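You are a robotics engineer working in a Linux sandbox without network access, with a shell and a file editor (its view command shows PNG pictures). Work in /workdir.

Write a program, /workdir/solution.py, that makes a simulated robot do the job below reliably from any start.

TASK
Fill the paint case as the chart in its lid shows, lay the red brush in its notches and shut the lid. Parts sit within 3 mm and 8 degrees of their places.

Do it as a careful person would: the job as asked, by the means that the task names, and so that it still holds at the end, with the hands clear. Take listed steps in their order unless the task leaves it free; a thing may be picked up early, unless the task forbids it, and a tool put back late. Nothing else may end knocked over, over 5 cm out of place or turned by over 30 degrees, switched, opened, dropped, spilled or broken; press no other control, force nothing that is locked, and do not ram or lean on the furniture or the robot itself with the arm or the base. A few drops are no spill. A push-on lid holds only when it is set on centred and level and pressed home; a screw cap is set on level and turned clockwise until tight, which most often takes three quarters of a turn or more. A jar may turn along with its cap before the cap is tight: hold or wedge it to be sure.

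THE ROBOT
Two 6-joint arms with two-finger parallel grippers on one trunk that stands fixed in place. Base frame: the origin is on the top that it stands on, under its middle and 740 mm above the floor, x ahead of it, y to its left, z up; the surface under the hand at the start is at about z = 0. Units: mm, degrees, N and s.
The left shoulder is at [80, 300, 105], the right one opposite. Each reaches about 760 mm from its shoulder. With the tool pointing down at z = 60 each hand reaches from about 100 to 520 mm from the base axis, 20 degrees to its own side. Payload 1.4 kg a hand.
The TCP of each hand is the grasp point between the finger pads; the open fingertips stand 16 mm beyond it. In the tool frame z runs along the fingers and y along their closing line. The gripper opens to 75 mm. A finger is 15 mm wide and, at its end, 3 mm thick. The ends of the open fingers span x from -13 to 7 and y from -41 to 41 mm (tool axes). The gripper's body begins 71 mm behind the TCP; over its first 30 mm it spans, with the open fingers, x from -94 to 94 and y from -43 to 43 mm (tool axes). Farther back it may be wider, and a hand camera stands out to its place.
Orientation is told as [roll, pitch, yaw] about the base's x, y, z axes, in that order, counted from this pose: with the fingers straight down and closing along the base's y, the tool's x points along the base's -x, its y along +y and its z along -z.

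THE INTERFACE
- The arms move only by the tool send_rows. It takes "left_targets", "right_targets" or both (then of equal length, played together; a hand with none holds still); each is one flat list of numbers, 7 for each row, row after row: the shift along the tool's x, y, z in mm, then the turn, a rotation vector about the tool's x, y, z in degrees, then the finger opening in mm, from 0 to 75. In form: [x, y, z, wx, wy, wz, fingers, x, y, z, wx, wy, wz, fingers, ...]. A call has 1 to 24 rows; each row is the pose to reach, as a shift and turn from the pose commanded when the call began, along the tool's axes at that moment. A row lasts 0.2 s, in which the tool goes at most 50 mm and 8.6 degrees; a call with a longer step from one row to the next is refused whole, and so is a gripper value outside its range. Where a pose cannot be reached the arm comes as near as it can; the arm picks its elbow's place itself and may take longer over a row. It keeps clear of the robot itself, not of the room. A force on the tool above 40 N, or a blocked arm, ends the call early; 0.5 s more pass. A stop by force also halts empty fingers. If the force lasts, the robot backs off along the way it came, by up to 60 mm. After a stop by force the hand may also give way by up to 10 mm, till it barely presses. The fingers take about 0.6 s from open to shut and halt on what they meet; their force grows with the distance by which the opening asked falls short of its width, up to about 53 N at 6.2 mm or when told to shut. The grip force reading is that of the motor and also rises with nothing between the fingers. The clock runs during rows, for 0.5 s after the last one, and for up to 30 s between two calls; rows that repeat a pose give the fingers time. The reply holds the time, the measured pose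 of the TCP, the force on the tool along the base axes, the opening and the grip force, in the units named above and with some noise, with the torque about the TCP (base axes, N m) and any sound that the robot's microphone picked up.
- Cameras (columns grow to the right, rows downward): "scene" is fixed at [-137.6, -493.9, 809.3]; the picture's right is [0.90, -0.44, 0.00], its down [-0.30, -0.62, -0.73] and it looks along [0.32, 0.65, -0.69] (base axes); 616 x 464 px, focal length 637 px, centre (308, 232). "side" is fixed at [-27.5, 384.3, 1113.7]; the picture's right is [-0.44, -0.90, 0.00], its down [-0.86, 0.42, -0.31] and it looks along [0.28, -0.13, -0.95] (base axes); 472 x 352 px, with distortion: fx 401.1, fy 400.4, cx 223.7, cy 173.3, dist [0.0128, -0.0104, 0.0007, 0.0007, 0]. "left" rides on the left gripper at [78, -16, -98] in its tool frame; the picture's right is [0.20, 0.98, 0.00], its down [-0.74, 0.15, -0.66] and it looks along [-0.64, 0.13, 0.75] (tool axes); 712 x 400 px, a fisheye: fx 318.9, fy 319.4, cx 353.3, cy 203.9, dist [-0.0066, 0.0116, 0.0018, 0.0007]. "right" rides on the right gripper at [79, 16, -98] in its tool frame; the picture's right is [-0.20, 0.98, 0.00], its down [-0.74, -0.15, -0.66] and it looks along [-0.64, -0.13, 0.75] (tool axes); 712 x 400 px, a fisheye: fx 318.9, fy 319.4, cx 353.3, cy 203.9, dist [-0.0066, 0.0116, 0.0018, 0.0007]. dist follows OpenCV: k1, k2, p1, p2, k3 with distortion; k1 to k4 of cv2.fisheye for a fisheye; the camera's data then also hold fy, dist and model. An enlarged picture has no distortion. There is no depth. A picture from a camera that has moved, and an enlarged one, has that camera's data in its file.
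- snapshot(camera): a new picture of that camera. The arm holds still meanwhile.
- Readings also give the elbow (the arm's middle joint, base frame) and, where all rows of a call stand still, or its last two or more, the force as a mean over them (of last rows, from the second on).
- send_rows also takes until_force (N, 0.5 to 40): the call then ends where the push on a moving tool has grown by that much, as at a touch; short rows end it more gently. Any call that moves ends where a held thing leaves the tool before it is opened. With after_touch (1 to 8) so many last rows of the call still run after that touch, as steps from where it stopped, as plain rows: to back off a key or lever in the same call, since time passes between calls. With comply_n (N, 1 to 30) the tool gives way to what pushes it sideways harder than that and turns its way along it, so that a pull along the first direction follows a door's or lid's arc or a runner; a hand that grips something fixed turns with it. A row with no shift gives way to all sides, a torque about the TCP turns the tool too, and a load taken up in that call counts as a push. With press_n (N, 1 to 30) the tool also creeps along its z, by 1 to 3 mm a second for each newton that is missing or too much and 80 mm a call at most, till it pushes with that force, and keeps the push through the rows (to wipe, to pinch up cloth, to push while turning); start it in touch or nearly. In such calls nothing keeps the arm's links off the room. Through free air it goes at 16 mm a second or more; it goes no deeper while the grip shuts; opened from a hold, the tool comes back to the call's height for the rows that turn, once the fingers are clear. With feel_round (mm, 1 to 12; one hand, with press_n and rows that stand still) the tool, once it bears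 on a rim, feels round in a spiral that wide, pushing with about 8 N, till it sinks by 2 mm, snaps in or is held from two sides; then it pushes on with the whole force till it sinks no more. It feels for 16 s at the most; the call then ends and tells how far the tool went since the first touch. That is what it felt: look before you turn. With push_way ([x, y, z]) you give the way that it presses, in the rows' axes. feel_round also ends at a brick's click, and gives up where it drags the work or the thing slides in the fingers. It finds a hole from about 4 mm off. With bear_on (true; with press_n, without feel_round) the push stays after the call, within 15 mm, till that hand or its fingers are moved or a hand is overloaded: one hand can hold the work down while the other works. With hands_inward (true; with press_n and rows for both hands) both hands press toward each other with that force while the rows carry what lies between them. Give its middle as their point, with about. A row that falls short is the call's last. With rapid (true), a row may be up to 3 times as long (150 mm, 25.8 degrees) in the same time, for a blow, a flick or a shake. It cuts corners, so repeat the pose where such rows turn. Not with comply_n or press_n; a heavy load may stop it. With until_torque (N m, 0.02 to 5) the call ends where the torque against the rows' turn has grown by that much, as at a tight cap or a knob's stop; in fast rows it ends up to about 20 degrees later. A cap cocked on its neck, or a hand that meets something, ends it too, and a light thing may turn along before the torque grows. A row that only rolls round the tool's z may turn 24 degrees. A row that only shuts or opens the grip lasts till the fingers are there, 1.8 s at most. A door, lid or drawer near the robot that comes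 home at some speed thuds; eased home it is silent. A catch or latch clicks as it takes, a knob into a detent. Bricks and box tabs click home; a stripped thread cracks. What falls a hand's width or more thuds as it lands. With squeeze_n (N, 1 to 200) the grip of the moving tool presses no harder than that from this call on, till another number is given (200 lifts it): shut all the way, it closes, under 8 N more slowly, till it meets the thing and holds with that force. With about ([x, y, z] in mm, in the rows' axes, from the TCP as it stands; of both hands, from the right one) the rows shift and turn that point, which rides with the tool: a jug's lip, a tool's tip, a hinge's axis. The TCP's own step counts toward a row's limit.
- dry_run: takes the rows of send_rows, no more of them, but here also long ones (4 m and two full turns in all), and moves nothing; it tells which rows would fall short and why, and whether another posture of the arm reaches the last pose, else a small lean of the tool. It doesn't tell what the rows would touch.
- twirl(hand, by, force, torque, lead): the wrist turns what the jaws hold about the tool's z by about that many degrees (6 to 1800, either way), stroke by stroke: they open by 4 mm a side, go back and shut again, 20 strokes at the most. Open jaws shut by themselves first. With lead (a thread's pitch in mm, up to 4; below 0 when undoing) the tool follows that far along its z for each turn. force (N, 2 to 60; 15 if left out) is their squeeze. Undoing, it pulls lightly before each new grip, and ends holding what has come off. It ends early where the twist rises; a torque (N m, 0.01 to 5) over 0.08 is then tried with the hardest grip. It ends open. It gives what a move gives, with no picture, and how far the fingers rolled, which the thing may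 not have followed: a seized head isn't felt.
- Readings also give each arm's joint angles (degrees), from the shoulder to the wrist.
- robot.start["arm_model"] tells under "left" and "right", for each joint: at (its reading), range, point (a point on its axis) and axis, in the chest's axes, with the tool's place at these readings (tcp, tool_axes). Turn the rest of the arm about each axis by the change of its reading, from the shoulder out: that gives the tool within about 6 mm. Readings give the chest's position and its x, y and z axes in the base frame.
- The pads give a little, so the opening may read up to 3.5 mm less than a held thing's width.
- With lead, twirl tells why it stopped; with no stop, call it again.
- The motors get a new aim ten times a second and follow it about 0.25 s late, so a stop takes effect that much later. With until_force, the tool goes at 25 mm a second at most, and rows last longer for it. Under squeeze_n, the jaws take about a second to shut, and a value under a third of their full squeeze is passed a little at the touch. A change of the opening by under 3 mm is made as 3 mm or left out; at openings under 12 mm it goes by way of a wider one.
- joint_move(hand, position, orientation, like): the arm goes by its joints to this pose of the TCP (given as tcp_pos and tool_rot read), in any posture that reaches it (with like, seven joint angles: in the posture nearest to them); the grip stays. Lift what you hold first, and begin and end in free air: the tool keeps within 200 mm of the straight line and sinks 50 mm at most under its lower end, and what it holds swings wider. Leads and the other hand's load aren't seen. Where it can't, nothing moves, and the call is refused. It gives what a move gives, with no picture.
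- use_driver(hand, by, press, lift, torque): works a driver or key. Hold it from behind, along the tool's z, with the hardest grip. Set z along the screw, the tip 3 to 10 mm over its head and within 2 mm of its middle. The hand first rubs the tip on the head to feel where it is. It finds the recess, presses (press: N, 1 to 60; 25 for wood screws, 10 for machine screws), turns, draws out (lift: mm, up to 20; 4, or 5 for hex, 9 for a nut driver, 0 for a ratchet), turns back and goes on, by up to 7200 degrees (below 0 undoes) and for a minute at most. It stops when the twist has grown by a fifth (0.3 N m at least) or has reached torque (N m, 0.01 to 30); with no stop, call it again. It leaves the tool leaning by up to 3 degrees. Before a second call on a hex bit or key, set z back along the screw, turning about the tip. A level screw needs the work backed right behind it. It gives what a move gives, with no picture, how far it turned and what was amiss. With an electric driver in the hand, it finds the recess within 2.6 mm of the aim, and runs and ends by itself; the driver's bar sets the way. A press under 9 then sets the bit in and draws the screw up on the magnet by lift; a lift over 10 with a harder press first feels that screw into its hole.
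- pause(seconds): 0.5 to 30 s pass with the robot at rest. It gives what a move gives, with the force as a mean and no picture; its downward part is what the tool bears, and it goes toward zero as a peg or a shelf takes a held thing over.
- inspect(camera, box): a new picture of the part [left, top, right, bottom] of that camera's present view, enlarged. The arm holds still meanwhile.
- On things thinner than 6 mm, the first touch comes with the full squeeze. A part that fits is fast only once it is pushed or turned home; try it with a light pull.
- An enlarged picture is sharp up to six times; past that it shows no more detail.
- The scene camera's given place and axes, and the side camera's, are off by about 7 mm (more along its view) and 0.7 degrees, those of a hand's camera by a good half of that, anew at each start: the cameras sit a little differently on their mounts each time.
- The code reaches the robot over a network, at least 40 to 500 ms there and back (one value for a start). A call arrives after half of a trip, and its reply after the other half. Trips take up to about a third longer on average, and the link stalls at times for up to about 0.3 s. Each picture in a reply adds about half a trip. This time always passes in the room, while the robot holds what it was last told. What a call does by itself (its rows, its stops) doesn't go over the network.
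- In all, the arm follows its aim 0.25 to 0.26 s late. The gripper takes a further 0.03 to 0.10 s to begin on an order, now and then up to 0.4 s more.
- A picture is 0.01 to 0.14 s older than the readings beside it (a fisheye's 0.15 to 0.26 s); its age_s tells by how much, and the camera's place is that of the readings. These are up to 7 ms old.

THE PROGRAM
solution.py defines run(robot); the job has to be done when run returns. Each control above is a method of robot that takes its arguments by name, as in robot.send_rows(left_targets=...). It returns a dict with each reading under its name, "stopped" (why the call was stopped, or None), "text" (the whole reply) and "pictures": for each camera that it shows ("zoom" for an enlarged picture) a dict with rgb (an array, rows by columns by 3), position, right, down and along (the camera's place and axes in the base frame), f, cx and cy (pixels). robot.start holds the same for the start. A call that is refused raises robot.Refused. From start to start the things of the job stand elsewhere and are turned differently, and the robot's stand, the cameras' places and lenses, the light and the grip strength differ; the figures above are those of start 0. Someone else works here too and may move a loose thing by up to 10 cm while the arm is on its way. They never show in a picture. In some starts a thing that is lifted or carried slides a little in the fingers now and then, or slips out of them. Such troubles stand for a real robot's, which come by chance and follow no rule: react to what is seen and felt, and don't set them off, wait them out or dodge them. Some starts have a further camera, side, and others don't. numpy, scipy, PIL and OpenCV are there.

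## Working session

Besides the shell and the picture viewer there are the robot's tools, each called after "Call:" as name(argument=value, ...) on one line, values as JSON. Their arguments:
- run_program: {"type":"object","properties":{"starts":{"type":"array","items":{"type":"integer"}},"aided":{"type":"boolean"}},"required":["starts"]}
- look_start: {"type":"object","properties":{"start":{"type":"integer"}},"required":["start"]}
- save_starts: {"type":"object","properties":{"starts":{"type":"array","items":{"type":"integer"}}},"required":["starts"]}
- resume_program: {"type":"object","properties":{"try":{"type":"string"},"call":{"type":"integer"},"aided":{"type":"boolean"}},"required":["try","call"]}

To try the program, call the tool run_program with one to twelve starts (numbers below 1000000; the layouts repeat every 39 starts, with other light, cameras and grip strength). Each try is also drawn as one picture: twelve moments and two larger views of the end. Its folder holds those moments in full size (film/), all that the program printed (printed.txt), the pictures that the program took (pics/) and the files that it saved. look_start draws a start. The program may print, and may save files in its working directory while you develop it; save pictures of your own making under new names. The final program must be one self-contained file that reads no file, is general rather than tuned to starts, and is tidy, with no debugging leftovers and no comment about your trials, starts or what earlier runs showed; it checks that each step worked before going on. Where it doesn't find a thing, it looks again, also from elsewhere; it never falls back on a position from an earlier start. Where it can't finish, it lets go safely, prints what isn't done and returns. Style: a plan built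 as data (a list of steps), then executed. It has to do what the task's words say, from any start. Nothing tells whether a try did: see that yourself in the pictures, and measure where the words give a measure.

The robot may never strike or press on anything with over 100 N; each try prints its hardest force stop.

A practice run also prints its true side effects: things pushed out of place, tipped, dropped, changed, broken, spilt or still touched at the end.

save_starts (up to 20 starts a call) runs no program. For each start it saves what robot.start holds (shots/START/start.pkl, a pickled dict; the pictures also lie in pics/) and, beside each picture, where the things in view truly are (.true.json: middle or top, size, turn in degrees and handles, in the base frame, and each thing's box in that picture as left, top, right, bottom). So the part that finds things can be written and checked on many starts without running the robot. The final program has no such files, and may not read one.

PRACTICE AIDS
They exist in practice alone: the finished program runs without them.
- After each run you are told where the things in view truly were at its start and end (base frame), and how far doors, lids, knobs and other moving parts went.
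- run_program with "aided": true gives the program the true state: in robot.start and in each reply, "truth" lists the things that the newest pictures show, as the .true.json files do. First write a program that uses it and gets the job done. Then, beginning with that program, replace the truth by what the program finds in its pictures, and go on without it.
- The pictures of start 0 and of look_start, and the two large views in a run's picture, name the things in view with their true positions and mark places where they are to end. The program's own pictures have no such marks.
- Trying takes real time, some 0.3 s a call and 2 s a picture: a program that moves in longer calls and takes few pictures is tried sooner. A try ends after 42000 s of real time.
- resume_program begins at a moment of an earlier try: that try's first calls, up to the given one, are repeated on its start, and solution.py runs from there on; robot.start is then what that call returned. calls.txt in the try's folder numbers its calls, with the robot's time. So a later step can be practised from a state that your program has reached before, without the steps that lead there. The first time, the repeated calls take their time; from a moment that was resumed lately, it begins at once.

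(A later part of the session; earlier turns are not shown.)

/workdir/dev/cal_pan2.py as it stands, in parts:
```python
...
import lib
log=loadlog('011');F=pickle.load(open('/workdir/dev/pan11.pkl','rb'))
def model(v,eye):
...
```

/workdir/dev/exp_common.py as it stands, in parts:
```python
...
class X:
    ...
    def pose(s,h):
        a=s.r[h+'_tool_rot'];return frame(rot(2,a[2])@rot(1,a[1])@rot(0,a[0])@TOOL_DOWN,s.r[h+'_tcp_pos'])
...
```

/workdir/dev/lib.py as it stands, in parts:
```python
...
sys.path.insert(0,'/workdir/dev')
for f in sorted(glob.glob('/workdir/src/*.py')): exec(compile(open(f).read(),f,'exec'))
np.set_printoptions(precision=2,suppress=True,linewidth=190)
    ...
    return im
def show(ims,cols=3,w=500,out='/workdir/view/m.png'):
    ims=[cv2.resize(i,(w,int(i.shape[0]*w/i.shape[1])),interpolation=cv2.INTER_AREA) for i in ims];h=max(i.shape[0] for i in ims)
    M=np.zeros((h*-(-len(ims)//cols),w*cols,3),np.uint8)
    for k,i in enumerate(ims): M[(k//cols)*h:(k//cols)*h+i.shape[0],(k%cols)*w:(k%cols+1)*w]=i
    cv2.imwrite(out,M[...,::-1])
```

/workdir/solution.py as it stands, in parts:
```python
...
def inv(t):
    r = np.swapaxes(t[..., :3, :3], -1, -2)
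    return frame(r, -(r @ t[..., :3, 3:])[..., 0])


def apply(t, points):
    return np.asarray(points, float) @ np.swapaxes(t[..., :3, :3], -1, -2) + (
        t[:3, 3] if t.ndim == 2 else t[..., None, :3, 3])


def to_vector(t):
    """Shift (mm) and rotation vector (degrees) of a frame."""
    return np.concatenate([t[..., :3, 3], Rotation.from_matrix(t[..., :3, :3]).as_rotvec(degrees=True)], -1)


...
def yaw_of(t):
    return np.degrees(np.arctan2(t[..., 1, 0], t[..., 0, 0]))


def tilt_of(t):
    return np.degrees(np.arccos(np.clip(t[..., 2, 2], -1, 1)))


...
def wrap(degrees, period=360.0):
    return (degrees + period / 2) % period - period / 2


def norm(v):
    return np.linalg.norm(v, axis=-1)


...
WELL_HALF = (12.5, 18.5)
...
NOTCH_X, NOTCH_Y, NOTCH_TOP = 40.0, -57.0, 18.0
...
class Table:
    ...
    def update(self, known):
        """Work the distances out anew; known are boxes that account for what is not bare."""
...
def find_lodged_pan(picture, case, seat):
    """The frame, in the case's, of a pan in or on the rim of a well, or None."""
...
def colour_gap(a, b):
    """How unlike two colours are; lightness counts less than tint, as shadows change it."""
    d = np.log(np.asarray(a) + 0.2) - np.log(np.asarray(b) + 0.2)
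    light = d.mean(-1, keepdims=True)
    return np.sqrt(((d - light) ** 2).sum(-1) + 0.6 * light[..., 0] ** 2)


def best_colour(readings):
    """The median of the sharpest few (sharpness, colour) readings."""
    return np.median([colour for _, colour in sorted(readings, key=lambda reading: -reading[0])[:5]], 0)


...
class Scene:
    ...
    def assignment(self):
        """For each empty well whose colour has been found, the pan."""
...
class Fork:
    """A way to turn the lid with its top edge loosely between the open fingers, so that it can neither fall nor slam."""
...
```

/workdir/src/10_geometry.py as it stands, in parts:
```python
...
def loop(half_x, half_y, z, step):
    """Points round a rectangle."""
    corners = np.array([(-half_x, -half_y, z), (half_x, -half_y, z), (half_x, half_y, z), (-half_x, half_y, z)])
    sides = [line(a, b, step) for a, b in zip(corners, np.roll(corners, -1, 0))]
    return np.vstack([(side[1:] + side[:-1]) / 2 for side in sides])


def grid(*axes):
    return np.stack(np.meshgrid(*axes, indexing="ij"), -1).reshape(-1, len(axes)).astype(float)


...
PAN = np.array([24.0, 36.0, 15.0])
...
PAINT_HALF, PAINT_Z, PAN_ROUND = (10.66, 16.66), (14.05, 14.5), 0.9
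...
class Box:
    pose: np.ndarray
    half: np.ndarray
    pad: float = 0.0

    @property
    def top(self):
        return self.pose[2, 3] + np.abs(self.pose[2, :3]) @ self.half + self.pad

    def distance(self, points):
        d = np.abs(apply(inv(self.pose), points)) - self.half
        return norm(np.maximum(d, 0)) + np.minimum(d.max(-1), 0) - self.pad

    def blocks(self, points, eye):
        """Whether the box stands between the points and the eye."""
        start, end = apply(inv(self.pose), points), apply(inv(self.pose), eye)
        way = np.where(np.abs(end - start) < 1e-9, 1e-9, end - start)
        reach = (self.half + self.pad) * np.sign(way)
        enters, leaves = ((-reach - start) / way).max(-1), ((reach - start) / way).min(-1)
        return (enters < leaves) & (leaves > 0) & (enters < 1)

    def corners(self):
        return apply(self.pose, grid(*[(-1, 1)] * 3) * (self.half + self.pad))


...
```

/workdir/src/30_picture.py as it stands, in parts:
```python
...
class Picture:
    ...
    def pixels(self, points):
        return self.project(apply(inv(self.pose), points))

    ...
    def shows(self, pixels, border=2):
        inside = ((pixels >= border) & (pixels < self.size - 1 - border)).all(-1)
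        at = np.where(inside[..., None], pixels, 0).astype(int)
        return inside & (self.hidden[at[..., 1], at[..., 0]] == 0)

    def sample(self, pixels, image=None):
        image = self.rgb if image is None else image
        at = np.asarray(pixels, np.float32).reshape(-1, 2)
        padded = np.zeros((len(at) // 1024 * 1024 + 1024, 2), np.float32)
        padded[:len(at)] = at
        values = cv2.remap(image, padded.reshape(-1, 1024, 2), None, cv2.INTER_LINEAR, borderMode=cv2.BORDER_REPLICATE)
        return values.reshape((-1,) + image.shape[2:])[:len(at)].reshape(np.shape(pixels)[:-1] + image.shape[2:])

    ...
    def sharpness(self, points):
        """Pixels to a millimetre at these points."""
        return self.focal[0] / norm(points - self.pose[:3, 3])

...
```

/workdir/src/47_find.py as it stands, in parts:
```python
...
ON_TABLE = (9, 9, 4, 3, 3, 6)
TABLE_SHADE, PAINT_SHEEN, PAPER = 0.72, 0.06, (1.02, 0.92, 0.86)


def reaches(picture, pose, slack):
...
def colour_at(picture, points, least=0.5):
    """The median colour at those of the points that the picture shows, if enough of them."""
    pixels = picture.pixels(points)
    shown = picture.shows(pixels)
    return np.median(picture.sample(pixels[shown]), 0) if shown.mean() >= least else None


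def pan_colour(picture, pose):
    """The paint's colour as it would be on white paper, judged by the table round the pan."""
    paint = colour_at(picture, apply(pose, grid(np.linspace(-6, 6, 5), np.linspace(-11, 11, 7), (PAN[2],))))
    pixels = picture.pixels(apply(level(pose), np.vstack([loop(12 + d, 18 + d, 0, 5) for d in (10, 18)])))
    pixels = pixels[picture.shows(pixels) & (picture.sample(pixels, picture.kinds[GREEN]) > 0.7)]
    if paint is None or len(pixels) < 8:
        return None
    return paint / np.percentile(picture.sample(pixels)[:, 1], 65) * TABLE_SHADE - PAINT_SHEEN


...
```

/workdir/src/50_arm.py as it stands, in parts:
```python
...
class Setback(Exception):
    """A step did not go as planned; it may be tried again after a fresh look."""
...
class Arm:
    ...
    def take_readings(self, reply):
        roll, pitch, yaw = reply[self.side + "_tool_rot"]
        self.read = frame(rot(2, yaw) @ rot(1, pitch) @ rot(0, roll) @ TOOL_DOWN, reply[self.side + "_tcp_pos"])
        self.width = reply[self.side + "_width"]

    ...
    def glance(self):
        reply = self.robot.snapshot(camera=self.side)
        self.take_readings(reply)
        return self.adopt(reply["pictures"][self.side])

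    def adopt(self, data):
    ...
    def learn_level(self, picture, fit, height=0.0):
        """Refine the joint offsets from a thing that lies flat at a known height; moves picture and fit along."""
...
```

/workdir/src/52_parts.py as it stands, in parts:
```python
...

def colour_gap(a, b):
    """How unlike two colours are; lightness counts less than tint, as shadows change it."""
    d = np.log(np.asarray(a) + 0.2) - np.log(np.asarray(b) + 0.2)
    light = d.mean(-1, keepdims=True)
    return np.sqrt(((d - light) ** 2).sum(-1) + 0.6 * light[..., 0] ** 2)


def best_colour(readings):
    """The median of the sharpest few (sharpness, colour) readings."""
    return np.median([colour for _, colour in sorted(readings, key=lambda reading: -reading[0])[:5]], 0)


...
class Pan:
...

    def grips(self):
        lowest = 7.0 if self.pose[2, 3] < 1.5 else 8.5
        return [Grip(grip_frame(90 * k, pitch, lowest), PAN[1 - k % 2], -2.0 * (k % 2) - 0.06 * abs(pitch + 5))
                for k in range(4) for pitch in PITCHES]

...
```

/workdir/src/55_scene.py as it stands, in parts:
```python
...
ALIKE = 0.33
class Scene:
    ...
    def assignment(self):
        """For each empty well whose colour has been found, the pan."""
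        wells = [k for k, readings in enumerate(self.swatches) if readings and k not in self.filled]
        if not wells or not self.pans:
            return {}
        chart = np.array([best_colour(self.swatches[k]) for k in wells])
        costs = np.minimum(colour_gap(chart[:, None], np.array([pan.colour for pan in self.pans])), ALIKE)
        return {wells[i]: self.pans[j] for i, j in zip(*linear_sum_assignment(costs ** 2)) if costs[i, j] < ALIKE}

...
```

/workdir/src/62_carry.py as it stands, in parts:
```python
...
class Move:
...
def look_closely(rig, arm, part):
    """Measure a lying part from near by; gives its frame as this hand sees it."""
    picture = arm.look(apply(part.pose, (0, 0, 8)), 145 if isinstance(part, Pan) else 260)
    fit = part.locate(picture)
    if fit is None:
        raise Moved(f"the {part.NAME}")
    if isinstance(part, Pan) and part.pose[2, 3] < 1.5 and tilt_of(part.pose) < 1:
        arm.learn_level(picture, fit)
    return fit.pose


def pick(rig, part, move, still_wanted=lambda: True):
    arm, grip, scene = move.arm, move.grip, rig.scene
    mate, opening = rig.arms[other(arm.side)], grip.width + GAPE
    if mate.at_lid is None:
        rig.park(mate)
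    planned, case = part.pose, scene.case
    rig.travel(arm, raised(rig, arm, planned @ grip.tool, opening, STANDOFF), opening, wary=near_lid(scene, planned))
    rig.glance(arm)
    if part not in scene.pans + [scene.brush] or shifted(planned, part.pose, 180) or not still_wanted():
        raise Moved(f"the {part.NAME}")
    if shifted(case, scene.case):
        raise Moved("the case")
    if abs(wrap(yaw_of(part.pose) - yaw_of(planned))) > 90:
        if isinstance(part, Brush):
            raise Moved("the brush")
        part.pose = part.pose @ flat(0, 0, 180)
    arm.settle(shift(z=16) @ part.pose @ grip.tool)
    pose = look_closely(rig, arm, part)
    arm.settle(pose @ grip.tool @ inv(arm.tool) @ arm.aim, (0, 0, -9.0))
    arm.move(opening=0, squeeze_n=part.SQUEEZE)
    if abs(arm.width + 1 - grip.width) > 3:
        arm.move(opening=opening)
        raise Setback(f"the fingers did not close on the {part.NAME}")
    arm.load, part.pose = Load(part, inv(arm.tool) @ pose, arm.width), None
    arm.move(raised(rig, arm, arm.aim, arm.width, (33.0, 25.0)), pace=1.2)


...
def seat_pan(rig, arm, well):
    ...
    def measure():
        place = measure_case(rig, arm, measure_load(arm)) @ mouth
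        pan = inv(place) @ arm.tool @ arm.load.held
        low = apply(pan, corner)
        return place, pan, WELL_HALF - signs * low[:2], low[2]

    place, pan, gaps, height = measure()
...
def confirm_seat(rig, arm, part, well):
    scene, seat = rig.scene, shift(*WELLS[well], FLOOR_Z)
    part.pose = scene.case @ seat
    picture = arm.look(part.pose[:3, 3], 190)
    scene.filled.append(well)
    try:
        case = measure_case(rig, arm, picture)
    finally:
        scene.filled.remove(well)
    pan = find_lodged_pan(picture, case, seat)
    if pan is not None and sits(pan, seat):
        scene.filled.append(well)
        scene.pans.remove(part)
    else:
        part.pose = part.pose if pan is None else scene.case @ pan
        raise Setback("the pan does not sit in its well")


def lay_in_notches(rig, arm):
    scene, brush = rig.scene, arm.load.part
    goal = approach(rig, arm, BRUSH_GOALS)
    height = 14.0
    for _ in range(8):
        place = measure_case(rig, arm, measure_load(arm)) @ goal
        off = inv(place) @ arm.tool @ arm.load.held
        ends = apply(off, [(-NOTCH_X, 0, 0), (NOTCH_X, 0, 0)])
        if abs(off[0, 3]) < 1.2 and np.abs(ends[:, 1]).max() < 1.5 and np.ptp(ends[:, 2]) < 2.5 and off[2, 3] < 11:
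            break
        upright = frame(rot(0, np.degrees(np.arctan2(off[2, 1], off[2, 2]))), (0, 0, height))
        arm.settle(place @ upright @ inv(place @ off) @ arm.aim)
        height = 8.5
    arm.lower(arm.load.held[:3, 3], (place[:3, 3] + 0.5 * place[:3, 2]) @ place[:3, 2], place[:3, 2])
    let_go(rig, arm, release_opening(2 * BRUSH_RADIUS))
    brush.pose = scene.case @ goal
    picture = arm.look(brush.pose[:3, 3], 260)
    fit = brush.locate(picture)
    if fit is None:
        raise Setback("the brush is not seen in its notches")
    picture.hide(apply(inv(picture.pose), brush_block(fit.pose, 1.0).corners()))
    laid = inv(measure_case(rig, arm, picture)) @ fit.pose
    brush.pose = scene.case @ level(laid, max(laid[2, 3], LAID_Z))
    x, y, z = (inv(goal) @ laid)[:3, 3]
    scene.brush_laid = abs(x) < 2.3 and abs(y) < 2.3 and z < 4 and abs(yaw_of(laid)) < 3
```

```bash
cd /workdir; cat > dev/harness.py <<'EOF'


# ---- development harness (not part of the solution) ----
import pickle, time, traceback, sys
np.set_printoptions(precision=1, suppress=True, linewidth=200)
class Proxy:
    def __init__(s, robot):
        s._r = robot; s.Refused = robot.Refused; s.log = []; s.npic = 0; s.t0 = time.time(); s.clock = 0; s.inside = 0
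        s.start = robot.start; s._note('start', {}, robot.start)
    def _note(s, name, kw, r):
        s.log.append((name, kw, {k: ({c: {a: b for a, b in p.items() if a != 'rgb'} for c, p in v.items()} if k == 'pictures' else v) for k, v in r.items() if k != 'text' or r.get('stopped')}))
        s.npic += bool(r.get('pictures')); s.clock = r.get('clock', s.clock)
        if r.get('truth') and r.get('pictures'): s.now = r['truth']
        if r.get('stopped'): dbg('STOP', name, r['stopped'][:200])
        for l in r.get('text', '').split('\n'):
            if 'sound' in l or 'heard' in l: dbg('SOUND', l[:150])
    def __getattr__(s, name):
        def call(**kw):
            t = time.time(); r = getattr(s._r, name)(**kw); s.inside += time.time() - t; s._note(name, kw, r); return r
        return call
PX = None; DBG = []; DEPTH = [0]
def dbg(*a):
    DBG.append('[%d p%d t%d] ' % ((len(PX.log) - 1, PX.npic - 1, PX.clock) if PX else (0, 0, 0)) + ' ' * DEPTH[0] + ' '.join(str(x) for x in a))
    if globals().get('LIVE'): print(DBG[-1])
def wrapm(cls, name, after):
    f = getattr(cls, name) if not isinstance(cls, dict) else cls[name]
    def g(*a, **k):
        r = f(*a, **k); after(r, *a, **k); return r
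    if isinstance(cls, dict): cls[name] = g
    else: setattr(cls, name, g)
def short(x):
    if isinstance(x, np.ndarray) and x.shape == (4, 4): return '(%.0f %.0f %.0f y%.0f t%.0f)' % (*x[:3, 3], yaw_of(x), min(tilt_of(x), 180 - tilt_of(x)))
    if isinstance(x, Arm): return x.side
    if isinstance(x, (Pan, Brush)): return x.NAME + short(x.pose)
    if isinstance(x, Move): return 'Move(%.1f %s w%.0f %s ->%s)' % (x.rating, x.arm.side, x.grip.width, short(x.grip.tool), short(x.goal))
    if isinstance(x, Fork): return 'Fork(%s)' % ' '.join(short(v) for v in vars(x).values())
    if isinstance(x, Step): return x.name
    if isinstance(x, (int, str, bool)) or x is None: return str(x)
    if isinstance(x, float): return '%.1f' % x
    if isinstance(x, (list, tuple)): return '[%s%s]' % (' '.join(short(v) for v in x[:2]), ' +%d' % (len(x) - 2) if len(x) > 2 else '')
    return ''
def trace(cls, name):
    if name not in (cls if isinstance(cls, dict) else vars(cls)): return
    f = getattr(cls, name) if not isinstance(cls, dict) else cls[name]
    def g(*a, **k):
        dbg(name, *filter(None, [short(v) for v in (*a, *k.values())])); DEPTH[0] += 1; t = time.process_time(); n = len(DBG)
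        try:
            r = f(*a, **k)
            note = ('= ' + short(r) if r is not None else '') + (' (%.0fs cpu)' % (time.process_time() - t) if time.process_time() - t > 3 and len(DBG) == n else '')
            if len(DBG) == n: DBG[-1] += ' ' + note
            elif r is not None and short(r): dbg(note)
            return r
        except Exception as e:
            if not getattr(e, 'told', 0): dbg('!!', type(e).__name__, e); e.told = 1
            raise
        finally: DEPTH[0] -= 1
    if isinstance(cls, dict): cls[name] = g
    else: setattr(cls, name, g)
def terr(pose, name):
    T = [t for t in getattr(PX, 'now', []) if t['name'] == name]
    if pose is None or not T: return None
    t = min(T, key=lambda t: norm(pose[:2, 3] - t['centre'][:2]))
    return int(norm(pose[:2, 3] - t['centre'][:2])), int(round(wrap(yaw_of(pose) - t['yaw'], 180 if name == 'paint pan' else 360)))
def _took(r, sc, picture, arm=None):
    dbg('pic', arm.side if arm else 'fixed', 'case', None if r is None else ('%.2f' % r.share, terr(r.pose, 'paint case')), 'pans', len(sc.pans), 'as', len(sc.assignment()), 'chart', sum(map(bool, sc.swatches)), 'brush', terr(sc.brush.pose, 'watercolour brush') if sc.brush is not None else '-', arm.offsets if arm else '')
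wrapm(Scene, 'take_in', _took)
for _n in ('attempt pick set_down put_aside seat_pan confirm_seat lay_in_notches way_by_table clear_behind_lid best_hold take_lid turn_lid leave_lid_open steady let_go ' + globals().get('MORE', '')).split(): trace(globals(), _n)
for _n in 'view look_again scan_fixed travel'.split(): trace(Rig, _n)
_run = run
def run(robot):
    global PX
    PX = Proxy(robot)
    try: _run(PX)
    except Exception: traceback.print_exc(file=sys.stdout); dbg(traceback.format_exc())
    finally:
        print('calls', len(PX.log), 'pics', PX.npic, 'clock', PX.clock, 'real %.0f' % (time.time() - PX.t0), 'robot %.0f' % PX.inside)
        if not globals().get('LIVE'):
            pickle.dump(PX.log, open('log.pkl', 'wb')); open('dbg.txt', 'w').write('\n'.join(DBG) + '\n')
EOF
python - <<'EOF'
import re
p='/workdir/src/62_carry.py'
s=open(p).read()
s=s.replace("""        low = apply(pan, corner)
""","""        low = apply(pan, corner)
        dbg('gaps', WELL_HALF - signs * low[:2], 'h %.1f' % low[2], 'pan', to_vector(pan), 'held', to_vector(arm.load.held)[:3], 'w', arm.width)  #D
""")
s=s.replace("""    pose = look_closely(rig, arm, part)
""","""    pose = look_closely(rig, arm, part)
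    dbg('close', to_vector(inv(part.pose) @ pose), arm.offsets)  #D
""")
s=s.replace("""    pan = find_lodged_pan(picture, case, seat)
""","""    pan = find_lodged_pan(picture, case, seat)
    dbg('lodged', None if pan is None else to_vector(inv(seat) @ pan))  #D
""")
s=s.replace("""        ends = apply(off, [(-NOTCH_X, 0, 0), (NOTCH_X, 0, 0)])
""","""        ends = apply(off, [(-NOTCH_X, 0, 0), (NOTCH_X, 0, 0)])
        dbg('brush off', to_vector(off), 'held', to_vector(arm.load.held)[:3])  #D
""")
s=s.replace("""    x, y, z = (inv(goal) @ laid)[:3, 3]
""","""    x, y, z = (inv(goal) @ laid)[:3, 3]
    dbg('laid', to_vector(inv(goal) @ laid))  #D
""")
open(p,'w').write(s)
EOF
cat > dev/build.sh <<'EOF'
#!/bin/bash
# build.sh            -> final solution (lines ending in #D are dropped) ; build.sh dev [extra files] -> with harness
cd /workdir
if [ "$1" = dev ]; then shift; cat src/*.py "$@" dev/harness.py > solution.py; else cat src/*.py | grep -v '#D$' > solution.py; fi
python -c "import ast;ast.parse(open('/workdir/solution.py').read())"
EOF
dev/build.sh dev
```

```text
(no output)
```

Call:
run_program(starts=[9], aided=true)

```text
start 9: the program ran to its end; ended at 28 s after 16 calls; force stops 0; side effects: none; picture: runs/016_start9/film.png
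truly, at the start (base frame, mm): paint case middle [362.0, -108.0, 9.0], turned -91.0 degrees; paint pan middle [562.0, -318.0, 8.0], turned 177.0 degrees; paint pan middle [340.0, -507.0, 8.0], turned 101.0 degrees; paint pan middle [90.0, 6.0, 8.0], turned 73.0 degrees; paint pan middle [198.0, -285.0, 8.0], turned -55.0 degrees; paint pan middle [188.0, -66.0, 8.0], turned 48.0 degrees; paint pan middle [191.0, 174.0, 8.0], turned -151.0 degrees; paint pan middle [332.0, 240.0, 8.0], turned 48.0 degrees; paint pan middle [192.0, -467.0, 8.0], turned -38.0 degrees; paint pan middle [186.0, -134.0, 8.0], turned 177.0 degrees; paint pan middle [517.0, -125.0, 8.0], turned -26.0 degrees; paint pan middle [270.0, 84.0, 8.0], turned 36.0 degrees; paint pan middle [420.0, 71.0, 8.0], turned -168.0 degrees; watercolour brush middle [389.0, -341.0, 18.0], turned -83.0 degrees; brush rest middle [389.0, -341.0, 10.0], turned -83.0 degrees; paint case lid middle [485.0, -111.0, 84.0], turned to 112.0 degrees (shut 0.0, open 112.0)
truly, at the end (base frame, mm): paint case middle [362.0, -108.0, 9.0], turned -91.0 degrees; paint pan middle [562.0, -318.0, 8.0], turned 177.0 degrees; paint pan middle [340.0, -507.0, 8.0], turned 101.0 degrees; paint pan middle [90.0, 6.0, 8.0], turned 73.0 degrees; paint pan middle [198.0, -285.0, 8.0], turned -55.0 degrees; paint pan middle [188.0, -66.0, 8.0], turned 48.0 degrees; paint pan middle [191.0, 174.0, 8.0], turned -151.0 degrees; paint pan middle [332.0, 240.0, 8.0], turned 48.0 degrees; paint pan middle [192.0, -467.0, 8.0], turned -38.0 degrees; paint pan middle [186.0, -134.0, 8.0], turned 177.0 degrees; paint pan middle [517.0, -125.0, 8.0], turned -26.0 degrees; paint pan middle [270.0, 84.0, 8.0], turned 36.0 degrees;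 paint pan middle [420.0, 71.0, 8.0], turned -168.0 degrees; watercolour brush middle [389.0, -341.0, 18.0], turned -83.0 degrees; brush rest middle [389.0, -341.0, 10.0], turned -83.0 degrees; paint case lid middle [485.0, -111.0, 84.0], turned to 112.0 degrees (shut 0.0, open 112.0)
truly, parts that move: paint case lid turns from 0 (shut) to 112 (open) degrees: 112 at the start, 112 to 112 on the way, 112 at the end
Traceback (most recent call last):
  File "solution.py", line 2405, in run
    try: _run(PX)
         ~~~~^^^^
  File "solution.py", line 2327, in run
    if not attempt(rig, step) and step.vital:
           ~~~~~~~^^^^^^^^^^^
  File "solution.py", line 2380, in g
    r = f(*a, **k)
  File "solution.py", line 2313, in attempt
    step.do(rig)
    ~~~~~~~^^^^^
  File "solution.py", line 2140, in find_the_parts
    search(rig, rig.scene.complete)
    ~~~~~~^^^^^^^^^^^^^^^^^^^^^^^^^
  File "solution.py", line 2135, in search
    if found() or not rig.view(*rig.scene.hiding_places()):
                      ~~~~~~~~^^^^^^^^^^^^^^^^^^^^^^^^^^^^
  File "solution.py", line 2380, in g
    r = f(*a, **k)
  File "solution.py", line 1648, in view
    self.glance(arm)
    ~~~~~~~~~~~^^^^^
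  File "solution.py", line 1596, in glance
    picture = self.hide_robot(arm.glance(), arm)
                              ~~~~~~~~~~^^
  File "solution.py", line 1209, in glance
    self.take_readings(reply)
    ~~~~~~~~~~~~~~~~~~^^^^^^^
  File "solution.py", line 1120, in take_readings
    roll, pitch, yaw = reply[self.side + "_tool_rot"]
                       ~~~~~^^^^^^^^^^^^^^^^^^^^^^^^^
KeyError: 'right_tool_rot'
calls 17 pics 14 clock 27.6 real 40 robot 21
```

```bash
cd /workdir; cat runs/016_start9/dbg.txt | head -40; ls runs/016_start9 runs/016_start9/pics | head -50; python - <<'EOF'
import pickle
L=pickle.load(open('/workdir/runs/016_start9/log.pkl','rb'))
for n,kw,r in L: print(n, list(kw)[:3], [k for k in r if not k.startswith('left')])
EOF
```

```text
[0 p0 t0] attempt raise the hands
[0 p0 t0]  pic fixed case None pans 0 as 0 chart 0 brush - 
[0 p0 t0]  pic fixed case None pans 5 as 0 chart 0 brush - 
[0 p0 t0]  pic left case None pans 5 as 0 chart 0 brush - [0. 0. 0. 0. 0. 0.]
[0 p0 t0]  pic right case ('0.85', (3, 1)) pans 5 as 5 chart 10 brush (11, 2) [ 0.  -0.  -0.1 -2.  -0.  -0. ]
[2 p0 t12]  scan_fixed
[3 p1 t12]   pic fixed case ('1.00', (2, -1)) pans 5 as 5 chart 12 brush (11, 2) 
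[4 p2 t12]   pic fixed case ('0.88', (4, 0)) pans 11 as 10 chart 12 brush (11, 2) 
[5 p3 t12]   pic fixed case None pans 12 as 11 chart 12 brush (11, 2) 
[6 p4 t12]   pic fixed case ('0.95', (3, 0)) pans 12 as 11 chart 12 brush (11, 2) 
[7 p5 t12]   pic fixed case None pans 12 as 11 chart 12 brush (11, 2) 
[8 p6 t12]   pic fixed case ('0.86', (4, 0)) pans 12 as 11 chart 12 brush (11, 2) 
[9 p7 t12]   pic fixed case None pans 12 as 11 chart 12 brush (11, 2) 
[10 p8 t12]   pic fixed case None pans 12 as 11 chart 12 brush (11, 2) 
[11 p9 t12]   pic fixed case ('0.95', (9, -1)) pans 12 as 11 chart 12 brush (11, 2) 
[12 p10 t12]   pic fixed case ('0.97', (9, -1)) pans 12 as 11 chart 12 brush (11, 2) 
[13 p11 t12]   pic fixed case None pans 12 as 11 chart 12 brush (11, 2) 
[14 p12 t12]   pic fixed case ('0.99', (9, -1)) pans 12 as 11 chart 12 brush (11, 2) 
[14 p12 t12]  = True
[14 p12 t12] attempt find the case = True
[14 p12 t12] attempt read the chart = True
[14 p12 t12] attempt find the pans and the brush
[14 p12 t12]  view
[16 p13 t27]   !! KeyError 'right_tool_rot'
[16 p13 t27] Traceback (most recent call last):
  File "solution.py", line 2405, in run
    try: _run(PX)
         ~~~~^^^^
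  File "solution.py", line 2327, in run
    if not attempt(rig, step) and step.vital:
           ~~~~~~~^^^^^^^^^^^
  File "solution.py", line 2380, in g
    r = f(*a, **k)
  File "solution.py", line 2313, in attempt
    step.do(rig)
    ~~~~~~~^^^^^
  File "solution.py", line 2140, in find_the_parts
    search(rig, rig.scene.complete)
    ~~~~~~^^^^^^^^^^^^^^^^^^^^^^^^^
  File "solution.py", line 2135, in search
runs/016_start9:
calls.txt
dbg.txt
film
film.png
log.pkl
pics
printed.txt
solution.py

runs/016_start9/pics:
000_left.json
000_left.png
000_right.json
000_right.png
000_scene.json
000_scene.png
000_side.json
000_side.png
004_scene.json
004_scene.png
005_zoom.json
005_zoom.png
006_zoom.json
006_zoom.png
007_zoom.json
007_zoom.png
008_zoom.json
008_zoom.png
009_zoom.json
009_zoom.png
010_zoom.json
010_zoom.png
011_side.json
011_side.png
012_zoom.json
012_zoom.png
014_zoom.json
014_zoom.png
015_zoom.json
015_zoom.png
016_zoom.json
016_zoom.png
019_right.json
019_right.png
start [] ['stopped', 'clock', 'right_tcp_pos', 'right_tool_rot', 'right_ft_force', 'right_wrist_torque', 'right_width', 'right_grip_force', 'right_joint angles', 'right_elbow', 'chest position', 'chest axes', 'head pan, tilt', 'truth', 'pictures', 'arm_model']
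send_rows ['left_targets'] ['stopped', 'clock', 'right_tcp_pos', 'right_tool_rot', 'right_ft_force', 'right_wrist_torque', 'right_width', 'right_grip_force', 'right_joint angles', 'right_elbow', 'chest position', 'chest axes', 'head pan, tilt', 'truth', 'pictures']
send_rows ['right_targets'] ['stopped', 'clock', 'right_tcp_pos', 'right_tool_rot', 'right_ft_force', 'right_wrist_torque', 'right_width', 'right_grip_force', 'right_joint angles', 'right_elbow', "right joints allow a turn about the tool's z of", 'chest position', 'chest axes', 'head pan, tilt', 'truth', 'pictures']
snapshot ['camera'] ['stopped', 'taken', 'truth', 'pictures']
inspect ['camera', 'box'] ['stopped', '3.34 times; it has an f, cx and cy of its own', 'truth', 'pictures']
inspect ['camera', 'box'] ['stopped', '2.43 times; it has an f, cx and cy of its own', 'truth', 'pictures']
inspect ['camera', 'box'] ['stopped', '4.42 times; it has an f, cx and cy of its own', 'truth', 'pictures']
inspect ['camera', 'box'] ['stopped', '2.22 times; it has an f, cx and cy of its own', 'truth', 'pictures']
inspect ['camera', 'box'] ['stopped', '3.54 times; it has an f, cx and cy of its own', 'truth', 'pictures']
inspect ['camera', 'box'] ['stopped', '2.65 times; it has an f, cx and cy of its own', 'truth', 'pictures']
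snapshot ['camera'] ['stopped', 'taken', 'truth', 'pictures']
inspect ['camera', 'box'] ['stopped', '2.03 times; it has an f, cx and cy of its own', 'truth', 'pictures']
inspect ['camera', 'box'] ['stopped', '2.54 times; it has an f, cx and cy of its own', 'truth', 'pictures']
inspect ['camera', 'box'] ['stopped', '3.23 times; it has an f, cx and cy of its own', 'truth', 'pictures']
inspect ['camera', 'box'] ['stopped', '3.26 times; it has an f, cx and cy of its own', 'truth', 'pictures']
send_rows ['right_targets'] ['stopped', 'clock', 'right_tcp_pos', 'right_tool_rot', 'right_ft_force', 'right_wrist_torque', 'right_width', 'right_grip_force', 'right_joint angles', 'right_elbow', "right joints allow a turn about the tool's z of", 'chest position', 'chest axes', 'head pan, tilt', 'truth', 'pictures']
snapshot ['camera'] ['stopped', 'taken', 'truth', 'pictures']
```

```bash
cd /workdir; python - <<'EOF'
p='/workdir/src/50_arm.py'
s=open(p).read()
s=s.replace("""        reply = self.robot.snapshot(camera=self.side)
        self.take_readings(reply)
        return self.adopt(reply["pictures"][self.side])
""","""        return self.adopt(self.robot.snapshot(camera=self.side)["pictures"][self.side])
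""")
open(p,'w').write(s)
p='/workdir/dev/harness.py'
s=open(p).read()
s=s.replace("""_run = run
""","""wrapm(Rig, '__init__', lambda r, rig, robot: globals().__setitem__('RIG', rig))
_run = run
""")
open(p,'w').write(s)
EOF
cat > dev/replay.py <<'EOF'
"""replay(run, upto) -> namespace with RIG after replaying logged replies; own=True uses the run's own solution.py"""
import sys,glob,pickle,os,time,cv2,numpy as np
class End(BaseException): pass
def folder(run): return sorted(glob.glob('/workdir/runs/%03d_*'%int(run)))[0]
def load(run):
    d=folder(run); L=pickle.load(open(d+'/log.pkl','rb'))
    files=sorted(glob.glob(d+'/pics/*.png'),key=lambda f:(int(os.path.basename(f).split('_')[0]),f)); k=0
    first=[f for f in files if os.path.basename(f).startswith('000_')]; rest=[f for f in files if f not in first]
    for c,p in L[0][2]['pictures'].items(): p['file']=d+'/pics/000_%s.png'%c
    for n,kw,r in L[1:]:
        for c,p in r.get('pictures',{}).items(): p['file']=rest[k]; k+=1
    return L
def full(r):
    r=dict(r); r['pictures']={c:dict(p,rgb=cv2.imread(p['file'])[...,::-1].copy()) for c,p in r.get('pictures',{}).items()}; r.setdefault('text',''); return r
class Replay:
    class Refused(Exception): pass
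    def __init__(s,run,upto=10**9): s.L=load(run); s.k=0; s.upto=upto; s.start=full(s.L[0][2])
    def __getattr__(s,name):
        def call(**kw):
            s.k+=1
            if s.k>s.upto or s.k>=len(s.L): raise End()
            if s.L[s.k][0]!=name: print('DIVERGED at',s.k,name,s.L[s.k][0]); raise End()
            return full(s.L[s.k][2])
        return call
def space(own=None,live=False):
    G={'__name__':'sol'}
    if own: exec(compile(open(folder(own)+'/solution.py').read(),'sol','exec'),G)
    else:
        for f in sorted(glob.glob('/workdir/src/*.py'))+['/workdir/dev/harness.py']: exec(compile(open(f).read(),f,'exec'),G)
    G['LIVE']=live
    return G
def replay(run,upto=10**9,own=False,live=False,G=None):
    G=G or space(run if own else None,live); G['PX']=G['Proxy'](Replay(run,upto))
    try: G['_run'](G['PX'])
    except End: pass
    return G
EOF
cat > /tmp/t.py <<'EOF'
import sys; sys.path.insert(0,'/workdir/dev')
from replay import *
G=replay(16,16); globals().update({k:v for k,v in G.items() if k[0]!='_'})
np.set_printoptions(precision=2)
sc=RIG.scene
ch=np.array([best_colour(r) for r in sc.swatches]); A=sc.assignment()
for k in range(12): print(k,ch[k],A[k].colour if k in A else None, '%.2f'%colour_gap(ch[k],A[k].colour) if k in A else '')
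for p in sc.pans:
    if p not in A.values(): print(short(p),p.colour,colour_gap(ch,p.colour),p.readings)
EOF
python /tmp/t.py
```

```text
0 [1.04 0.72 0.03] [1.01 0.71 0.07] 0.15
1 [0.98 0.42 0.07] [0.95 0.43 0.11] 0.12
2 [0.73 0.14 0.13] [0.7  0.17 0.16] 0.09
3 [0.93 0.46 0.57] [0.91 0.46 0.58] 0.02
4 [0.37 0.21 0.47] [0.38 0.24 0.51] 0.05
5 [0.16 0.34 0.86] [0.15 0.27 0.58] 0.24
6 [0.13 0.54 0.55] [0.15 0.5  0.49] 0.11
7 [0.19 0.51 0.15] [0.2  0.51 0.17] 0.04
8 [0.38 0.22 0.13] [0.37 0.24 0.17] 0.10
9 [0.53 0.49 0.49] None 
10 [0.16 0.14 0.13] [0.18 0.16 0.15] 0.05
11 [1.   0.91 0.86] [1.04 0.97 0.91] 0.04
pan(529 -133 0 y153 t0) [0.26 0.26 0.26] [1.31 1.06 0.83 0.6  0.39 0.81 0.68 0.53 0.41 0.34 0.24 0.7 ] [(np.float64(0.5379424599107467), array([0.26, 0.26, 0.25], dtype=float32)), (np.float64(1.3598657881182281), array([0.25, 0.26, 0.26], dtype=float32))]
```

```bash
cd /workdir; cat > dev/pm.py <<'EOF'
"""pm.py RUN cols width call... : montage of the pictures of these log calls"""
import sys; sys.path.insert(0,'/workdir/dev')
from replay import *
L=load(sys.argv[1]); cols,w=int(sys.argv[2]),int(sys.argv[3]); ims=[]
for a in sys.argv[4:]:
    ks=range(int(a.split('-')[0]),int(a.split('-')[1])+1) if '-' in a else [int(a)]
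    for k in ks:
        for c,p in L[k][2].get('pictures',{}).items():
            i=cv2.imread(p['file']); i=cv2.resize(i,(w,int(i.shape[0]*w/i.shape[1])),interpolation=cv2.INTER_AREA); cv2.putText(i,str(k),(4,18),0,.6,(0,0,255),2); ims.append(i)
h=max(i.shape[0] for i in ims); M=np.zeros((h*-(-len(ims)//cols),w*cols,3),np.uint8)
for k,i in enumerate(ims): M[(k//cols)*h:(k//cols)*h+i.shape[0],(k%cols)*w:(k%cols+1)*w]=i
cv2.imwrite('/workdir/view/m.png',M)
EOF
python dev/pm.py 16 3 450 4-9
```

```text
(no output)
```

View /workdir/view/m.png

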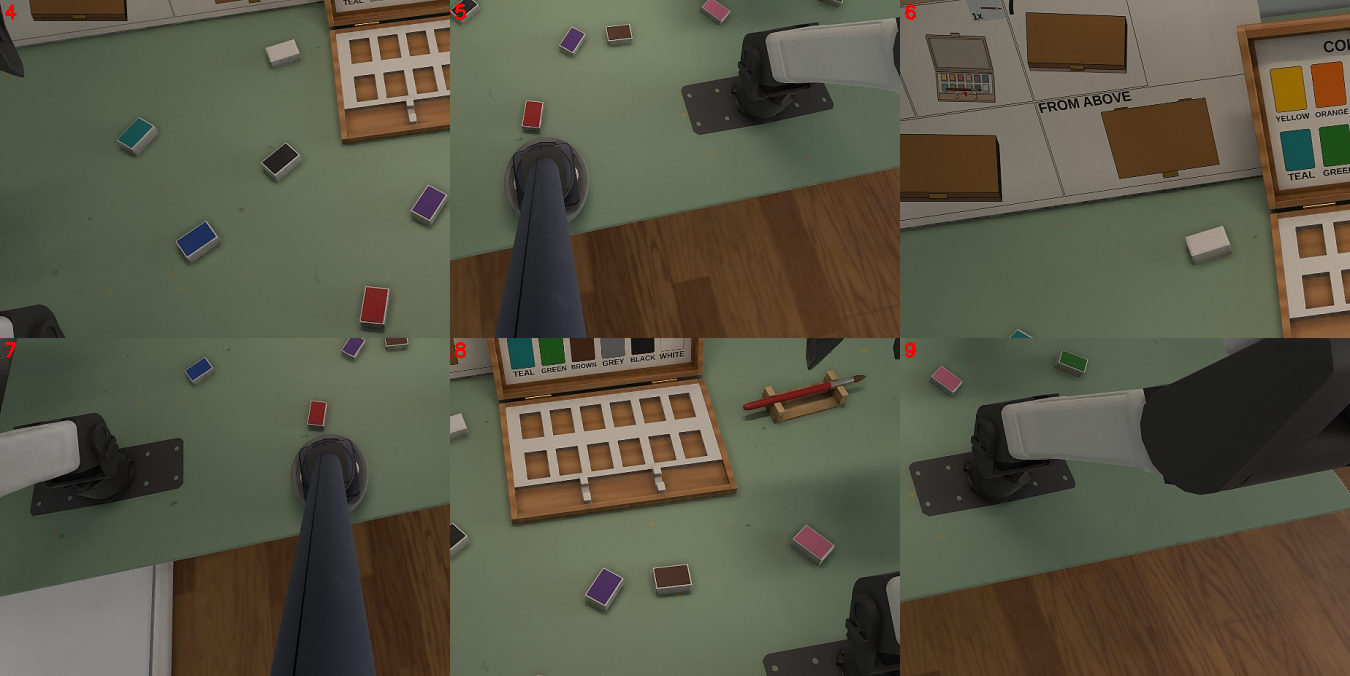

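```bash
cd /workdir; cat > dev/ed.py <<'EOF'
"""from ed import sub; sub('62', old, new)"""
import glob
def sub(f,old,new,count=1):
    p=glob.glob('/workdir/src/%s*'%f)[0] if f[0].isdigit() else f
    s=open(p).read(); n=s.count(old)
    assert n==count,(p,n,old[:80])
    open(p,'w').write(s.replace(old,new))
EOF
cat > /tmp/e.py <<'EOF'
import sys; sys.path.insert(0,'/workdir/dev')
from ed import sub
sub('52','''def colour_gap(a, b):
    """How unlike two colours are; lightness counts less than tint, as shadows change it."""
''','''def colour_gap(a, b, lightness=0.2):
    """How unlike two colours are; lightness counts less than tint, as shadows change it."""
''')
sub('52','+ 0.6 * light','+ lightness * light')
sub('52','''    """The median of the sharpest few (sharpness, colour) readings."""
    return np.median([colour for _, colour in sorted(readings, key=lambda reading: -reading[0])[:5]], 0)
''','''    """The median of (sharpness, colour) readings, in which the sharp ones count most."""
    weights, colours = np.array([sharpness ** 2 for sharpness, _ in readings]), np.array([c for _, c in readings])
    return colours[np.argmin(norm(colours[:, None] - colours) @ weights)]
''')
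sub('52','''    def grips(self):
        lowest = 7.0''','''    @property
    def seen_closely(self):
        return any(sharpness > CLOSE for sharpness, _ in self.readings)

    def grips(self):
        lowest = 7.0''')
sub('55','''        costs = np.minimum(colour_gap(chart[:, None], np.array([pan.colour for pan in self.pans])), ALIKE)
''','''        lightness = np.array([0.7 if pan.seen_closely else 0.2 for pan in self.pans])
        costs = np.minimum(colour_gap(chart[:, None], np.array([pan.colour for pan in self.pans]), lightness), ALIKE)
''')
sub('47','''TABLE_SHADE, PAINT_SHEEN, PAPER = 0.72, 0.06, (1.02, 0.92, 0.86)
''','''TABLE_SHADE, PAINT_SHEEN, PAPER = 0.72, 0.06, (1.02, 0.92, 0.86)
CLOSE = 4.0
''')
sub('47','''    """The paint's colour as it would be on white paper, judged by the table round the pan."""
    paint = colour_at(picture, apply(pose, grid(np.linspace(-6, 6, 5), np.linspace(-11, 11, 7), (PAN[2],))))
''','''    """The paint's colour as it would be on white paper, judged by the pan's white rim or else by the table round it."""
    paint = colour_at(picture, apply(pose, grid(np.linspace(-6, 6, 5), np.linspace(-11, 11, 7), (PAN[2],))))
    if picture.sharpness(pose[:3, 3]) > CLOSE:
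        rim = picture.pixels(apply(pose, loop(11.2, 17.2, PAINT_Z[0], 1)))
        rim = picture.sample(rim[picture.shows(rim)])
        return None if paint is None or len(rim) < 40 else paint / np.percentile(rim[:, 1], 70) * RIM_SHADE - PAINT_SHEEN
''')
sub('47','TABLE_SHADE, PAINT_SHEEN, PAPER = 0.72, 0.06,','TABLE_SHADE, RIM_SHADE, PAINT_SHEEN, PAPER = 0.72, 1.0, 0.06,')
sub('62','''    if isinstance(part, Pan) and part.pose[2, 3] < 1.5 and tilt_of(part.pose) < 1:
        arm.learn_level(picture, fit)
''','''    if isinstance(part, Pan):
        colour = pan_colour(picture, fit.pose)
        dbg('colour', np.round(colour, 2).tolist(), np.round(part.colour, 2).tolist(), picture.sharpness(fit.pose[:3, 3]))  #D
        part.readings += [] if colour is None else [(picture.sharpness(fit.pose[:3, 3]), colour)]
        if part.pose[2, 3] < 1.5 and tilt_of(part.pose) < 1:
            arm.learn_level(picture, fit)
''')
sub('62','''arm.offsets)  #D
''','''arm.offsets)  #D
    if not still_wanted():
        raise Setback("the pan is not of the colour that it seemed")
''')
EOF
python /tmp/e.py; sed -i "s/np.round(colour, 2).tolist(), np.round(part.colour, 2).tolist()/np.array2string(colour, precision=2) if colour is not None else None, np.array2string(part.colour, precision=2)/" src/62_carry.py; dev/build.sh dev
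```

```text
(no output)
```

Call:
run_program(starts=[9], aided=true)

```text
start 9: the program ran to its end; ended at 604 s after 327 calls; force stops 0; side effects: none; picture: runs/017_start9/film.png
truly, at the start (base frame, mm): paint case middle [362.0, -108.0, 9.0], turned -91.0 degrees; paint pan middle [562.0, -318.0, 8.0], turned 177.0 degrees; paint pan middle [340.0, -507.0, 8.0], turned 101.0 degrees; paint pan middle [90.0, 6.0, 8.0], turned 73.0 degrees; paint pan middle [198.0, -285.0, 8.0], turned -55.0 degrees; paint pan middle [188.0, -66.0, 8.0], turned 48.0 degrees; paint pan middle [191.0, 174.0, 8.0], turned -151.0 degrees; paint pan middle [332.0, 240.0, 8.0], turned 48.0 degrees; paint pan middle [192.0, -467.0, 8.0], turned -38.0 degrees; paint pan middle [186.0, -134.0, 8.0], turned 177.0 degrees; paint pan middle [517.0, -125.0, 8.0], turned -26.0 degrees; paint pan middle [270.0, 84.0, 8.0], turned 36.0 degrees; paint pan middle [420.0, 71.0, 8.0], turned -168.0 degrees; watercolour brush middle [389.0, -341.0, 18.0], turned -83.0 degrees; brush rest middle [389.0, -341.0, 10.0], turned -83.0 degrees; paint case lid middle [485.0, -111.0, 84.0], turned to 112.0 degrees (shut 0.0, open 112.0)
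truly, at the end (base frame, mm): paint case middle [362.0, -108.0, 9.0], turned -91.0 degrees; paint pan middle [404.0, -21.0, 14.0], turned -92.0 degrees; paint pan middle [151.0, 0.0, 8.0], turned 73.0 degrees; paint pan middle [90.0, 6.0, 8.0], turned 73.0 degrees; paint pan middle [198.0, -285.0, 8.0], turned -55.0 degrees; paint pan middle [188.0, -66.0, 8.0], turned 48.0 degrees; paint pan middle [191.0, 174.0, 8.0], turned -151.0 degrees; paint pan middle [332.0, 240.0, 8.0], turned 48.0 degrees; paint pan middle [192.0, -467.0, 8.0], turned -38.0 degrees; paint pan middle [143.0, -97.0, 8.0], turned 175.0 degrees; paint pan middle [517.0, -125.0, 8.0], turned -26.0 degrees; paint pan middle [270.0, 84.0, 8.0], turned 36.0 degrees; paint pan middle [420.0, 71.0, 8.0], turned -168.0 degrees; watercolour brush middle [389.0, -341.0, 18.0], turned -83.0 degrees; brush rest middle [389.0, -341.0, 10.0], turned -83.0 degrees; leaflet middle [593.0, 201.0, 133.0], turned -89.0 degrees
truly, parts that move: paint case lid turns from 0 (shut) to 112 (open) degrees: 112 at the start, 112 to 112 on the way, 112 at the end
fetch out pans from behind the lid: the lid cannot be held aside
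fetch out pans from behind the lid: the lid cannot be held aside
fetch out pans from behind the lid: the lid cannot be held aside
fill well 2 of the back row: the pan is not of the colour that it seemed
fill well 2 of the back row: the lid cannot be held aside
fill well 2 of the back row: the lid cannot be held aside
fill well 2 of the back row: the lid cannot be held aside
fill well 2 of the back row: the pan did not go into its well
fill well 2 of the back row: the pan did not go into its well
fill well 2 of the back row: the pan did not go into its well
Not done: fill well 2 of the back row; fill well 3 of the back row; fill well 4 of the back row; fill well 5 of the back row; fill well 6 of the back row; fill well 1 of the front row; fill well 2 of the front row; fill well 3 of the front row; fill well 4 of the front row; fill well 5 of the front row; fill well 6 of the front row; lay the brush in its notches; shut the lid
calls 328 pics 160 clock 604.3 real 817 robot 589
```

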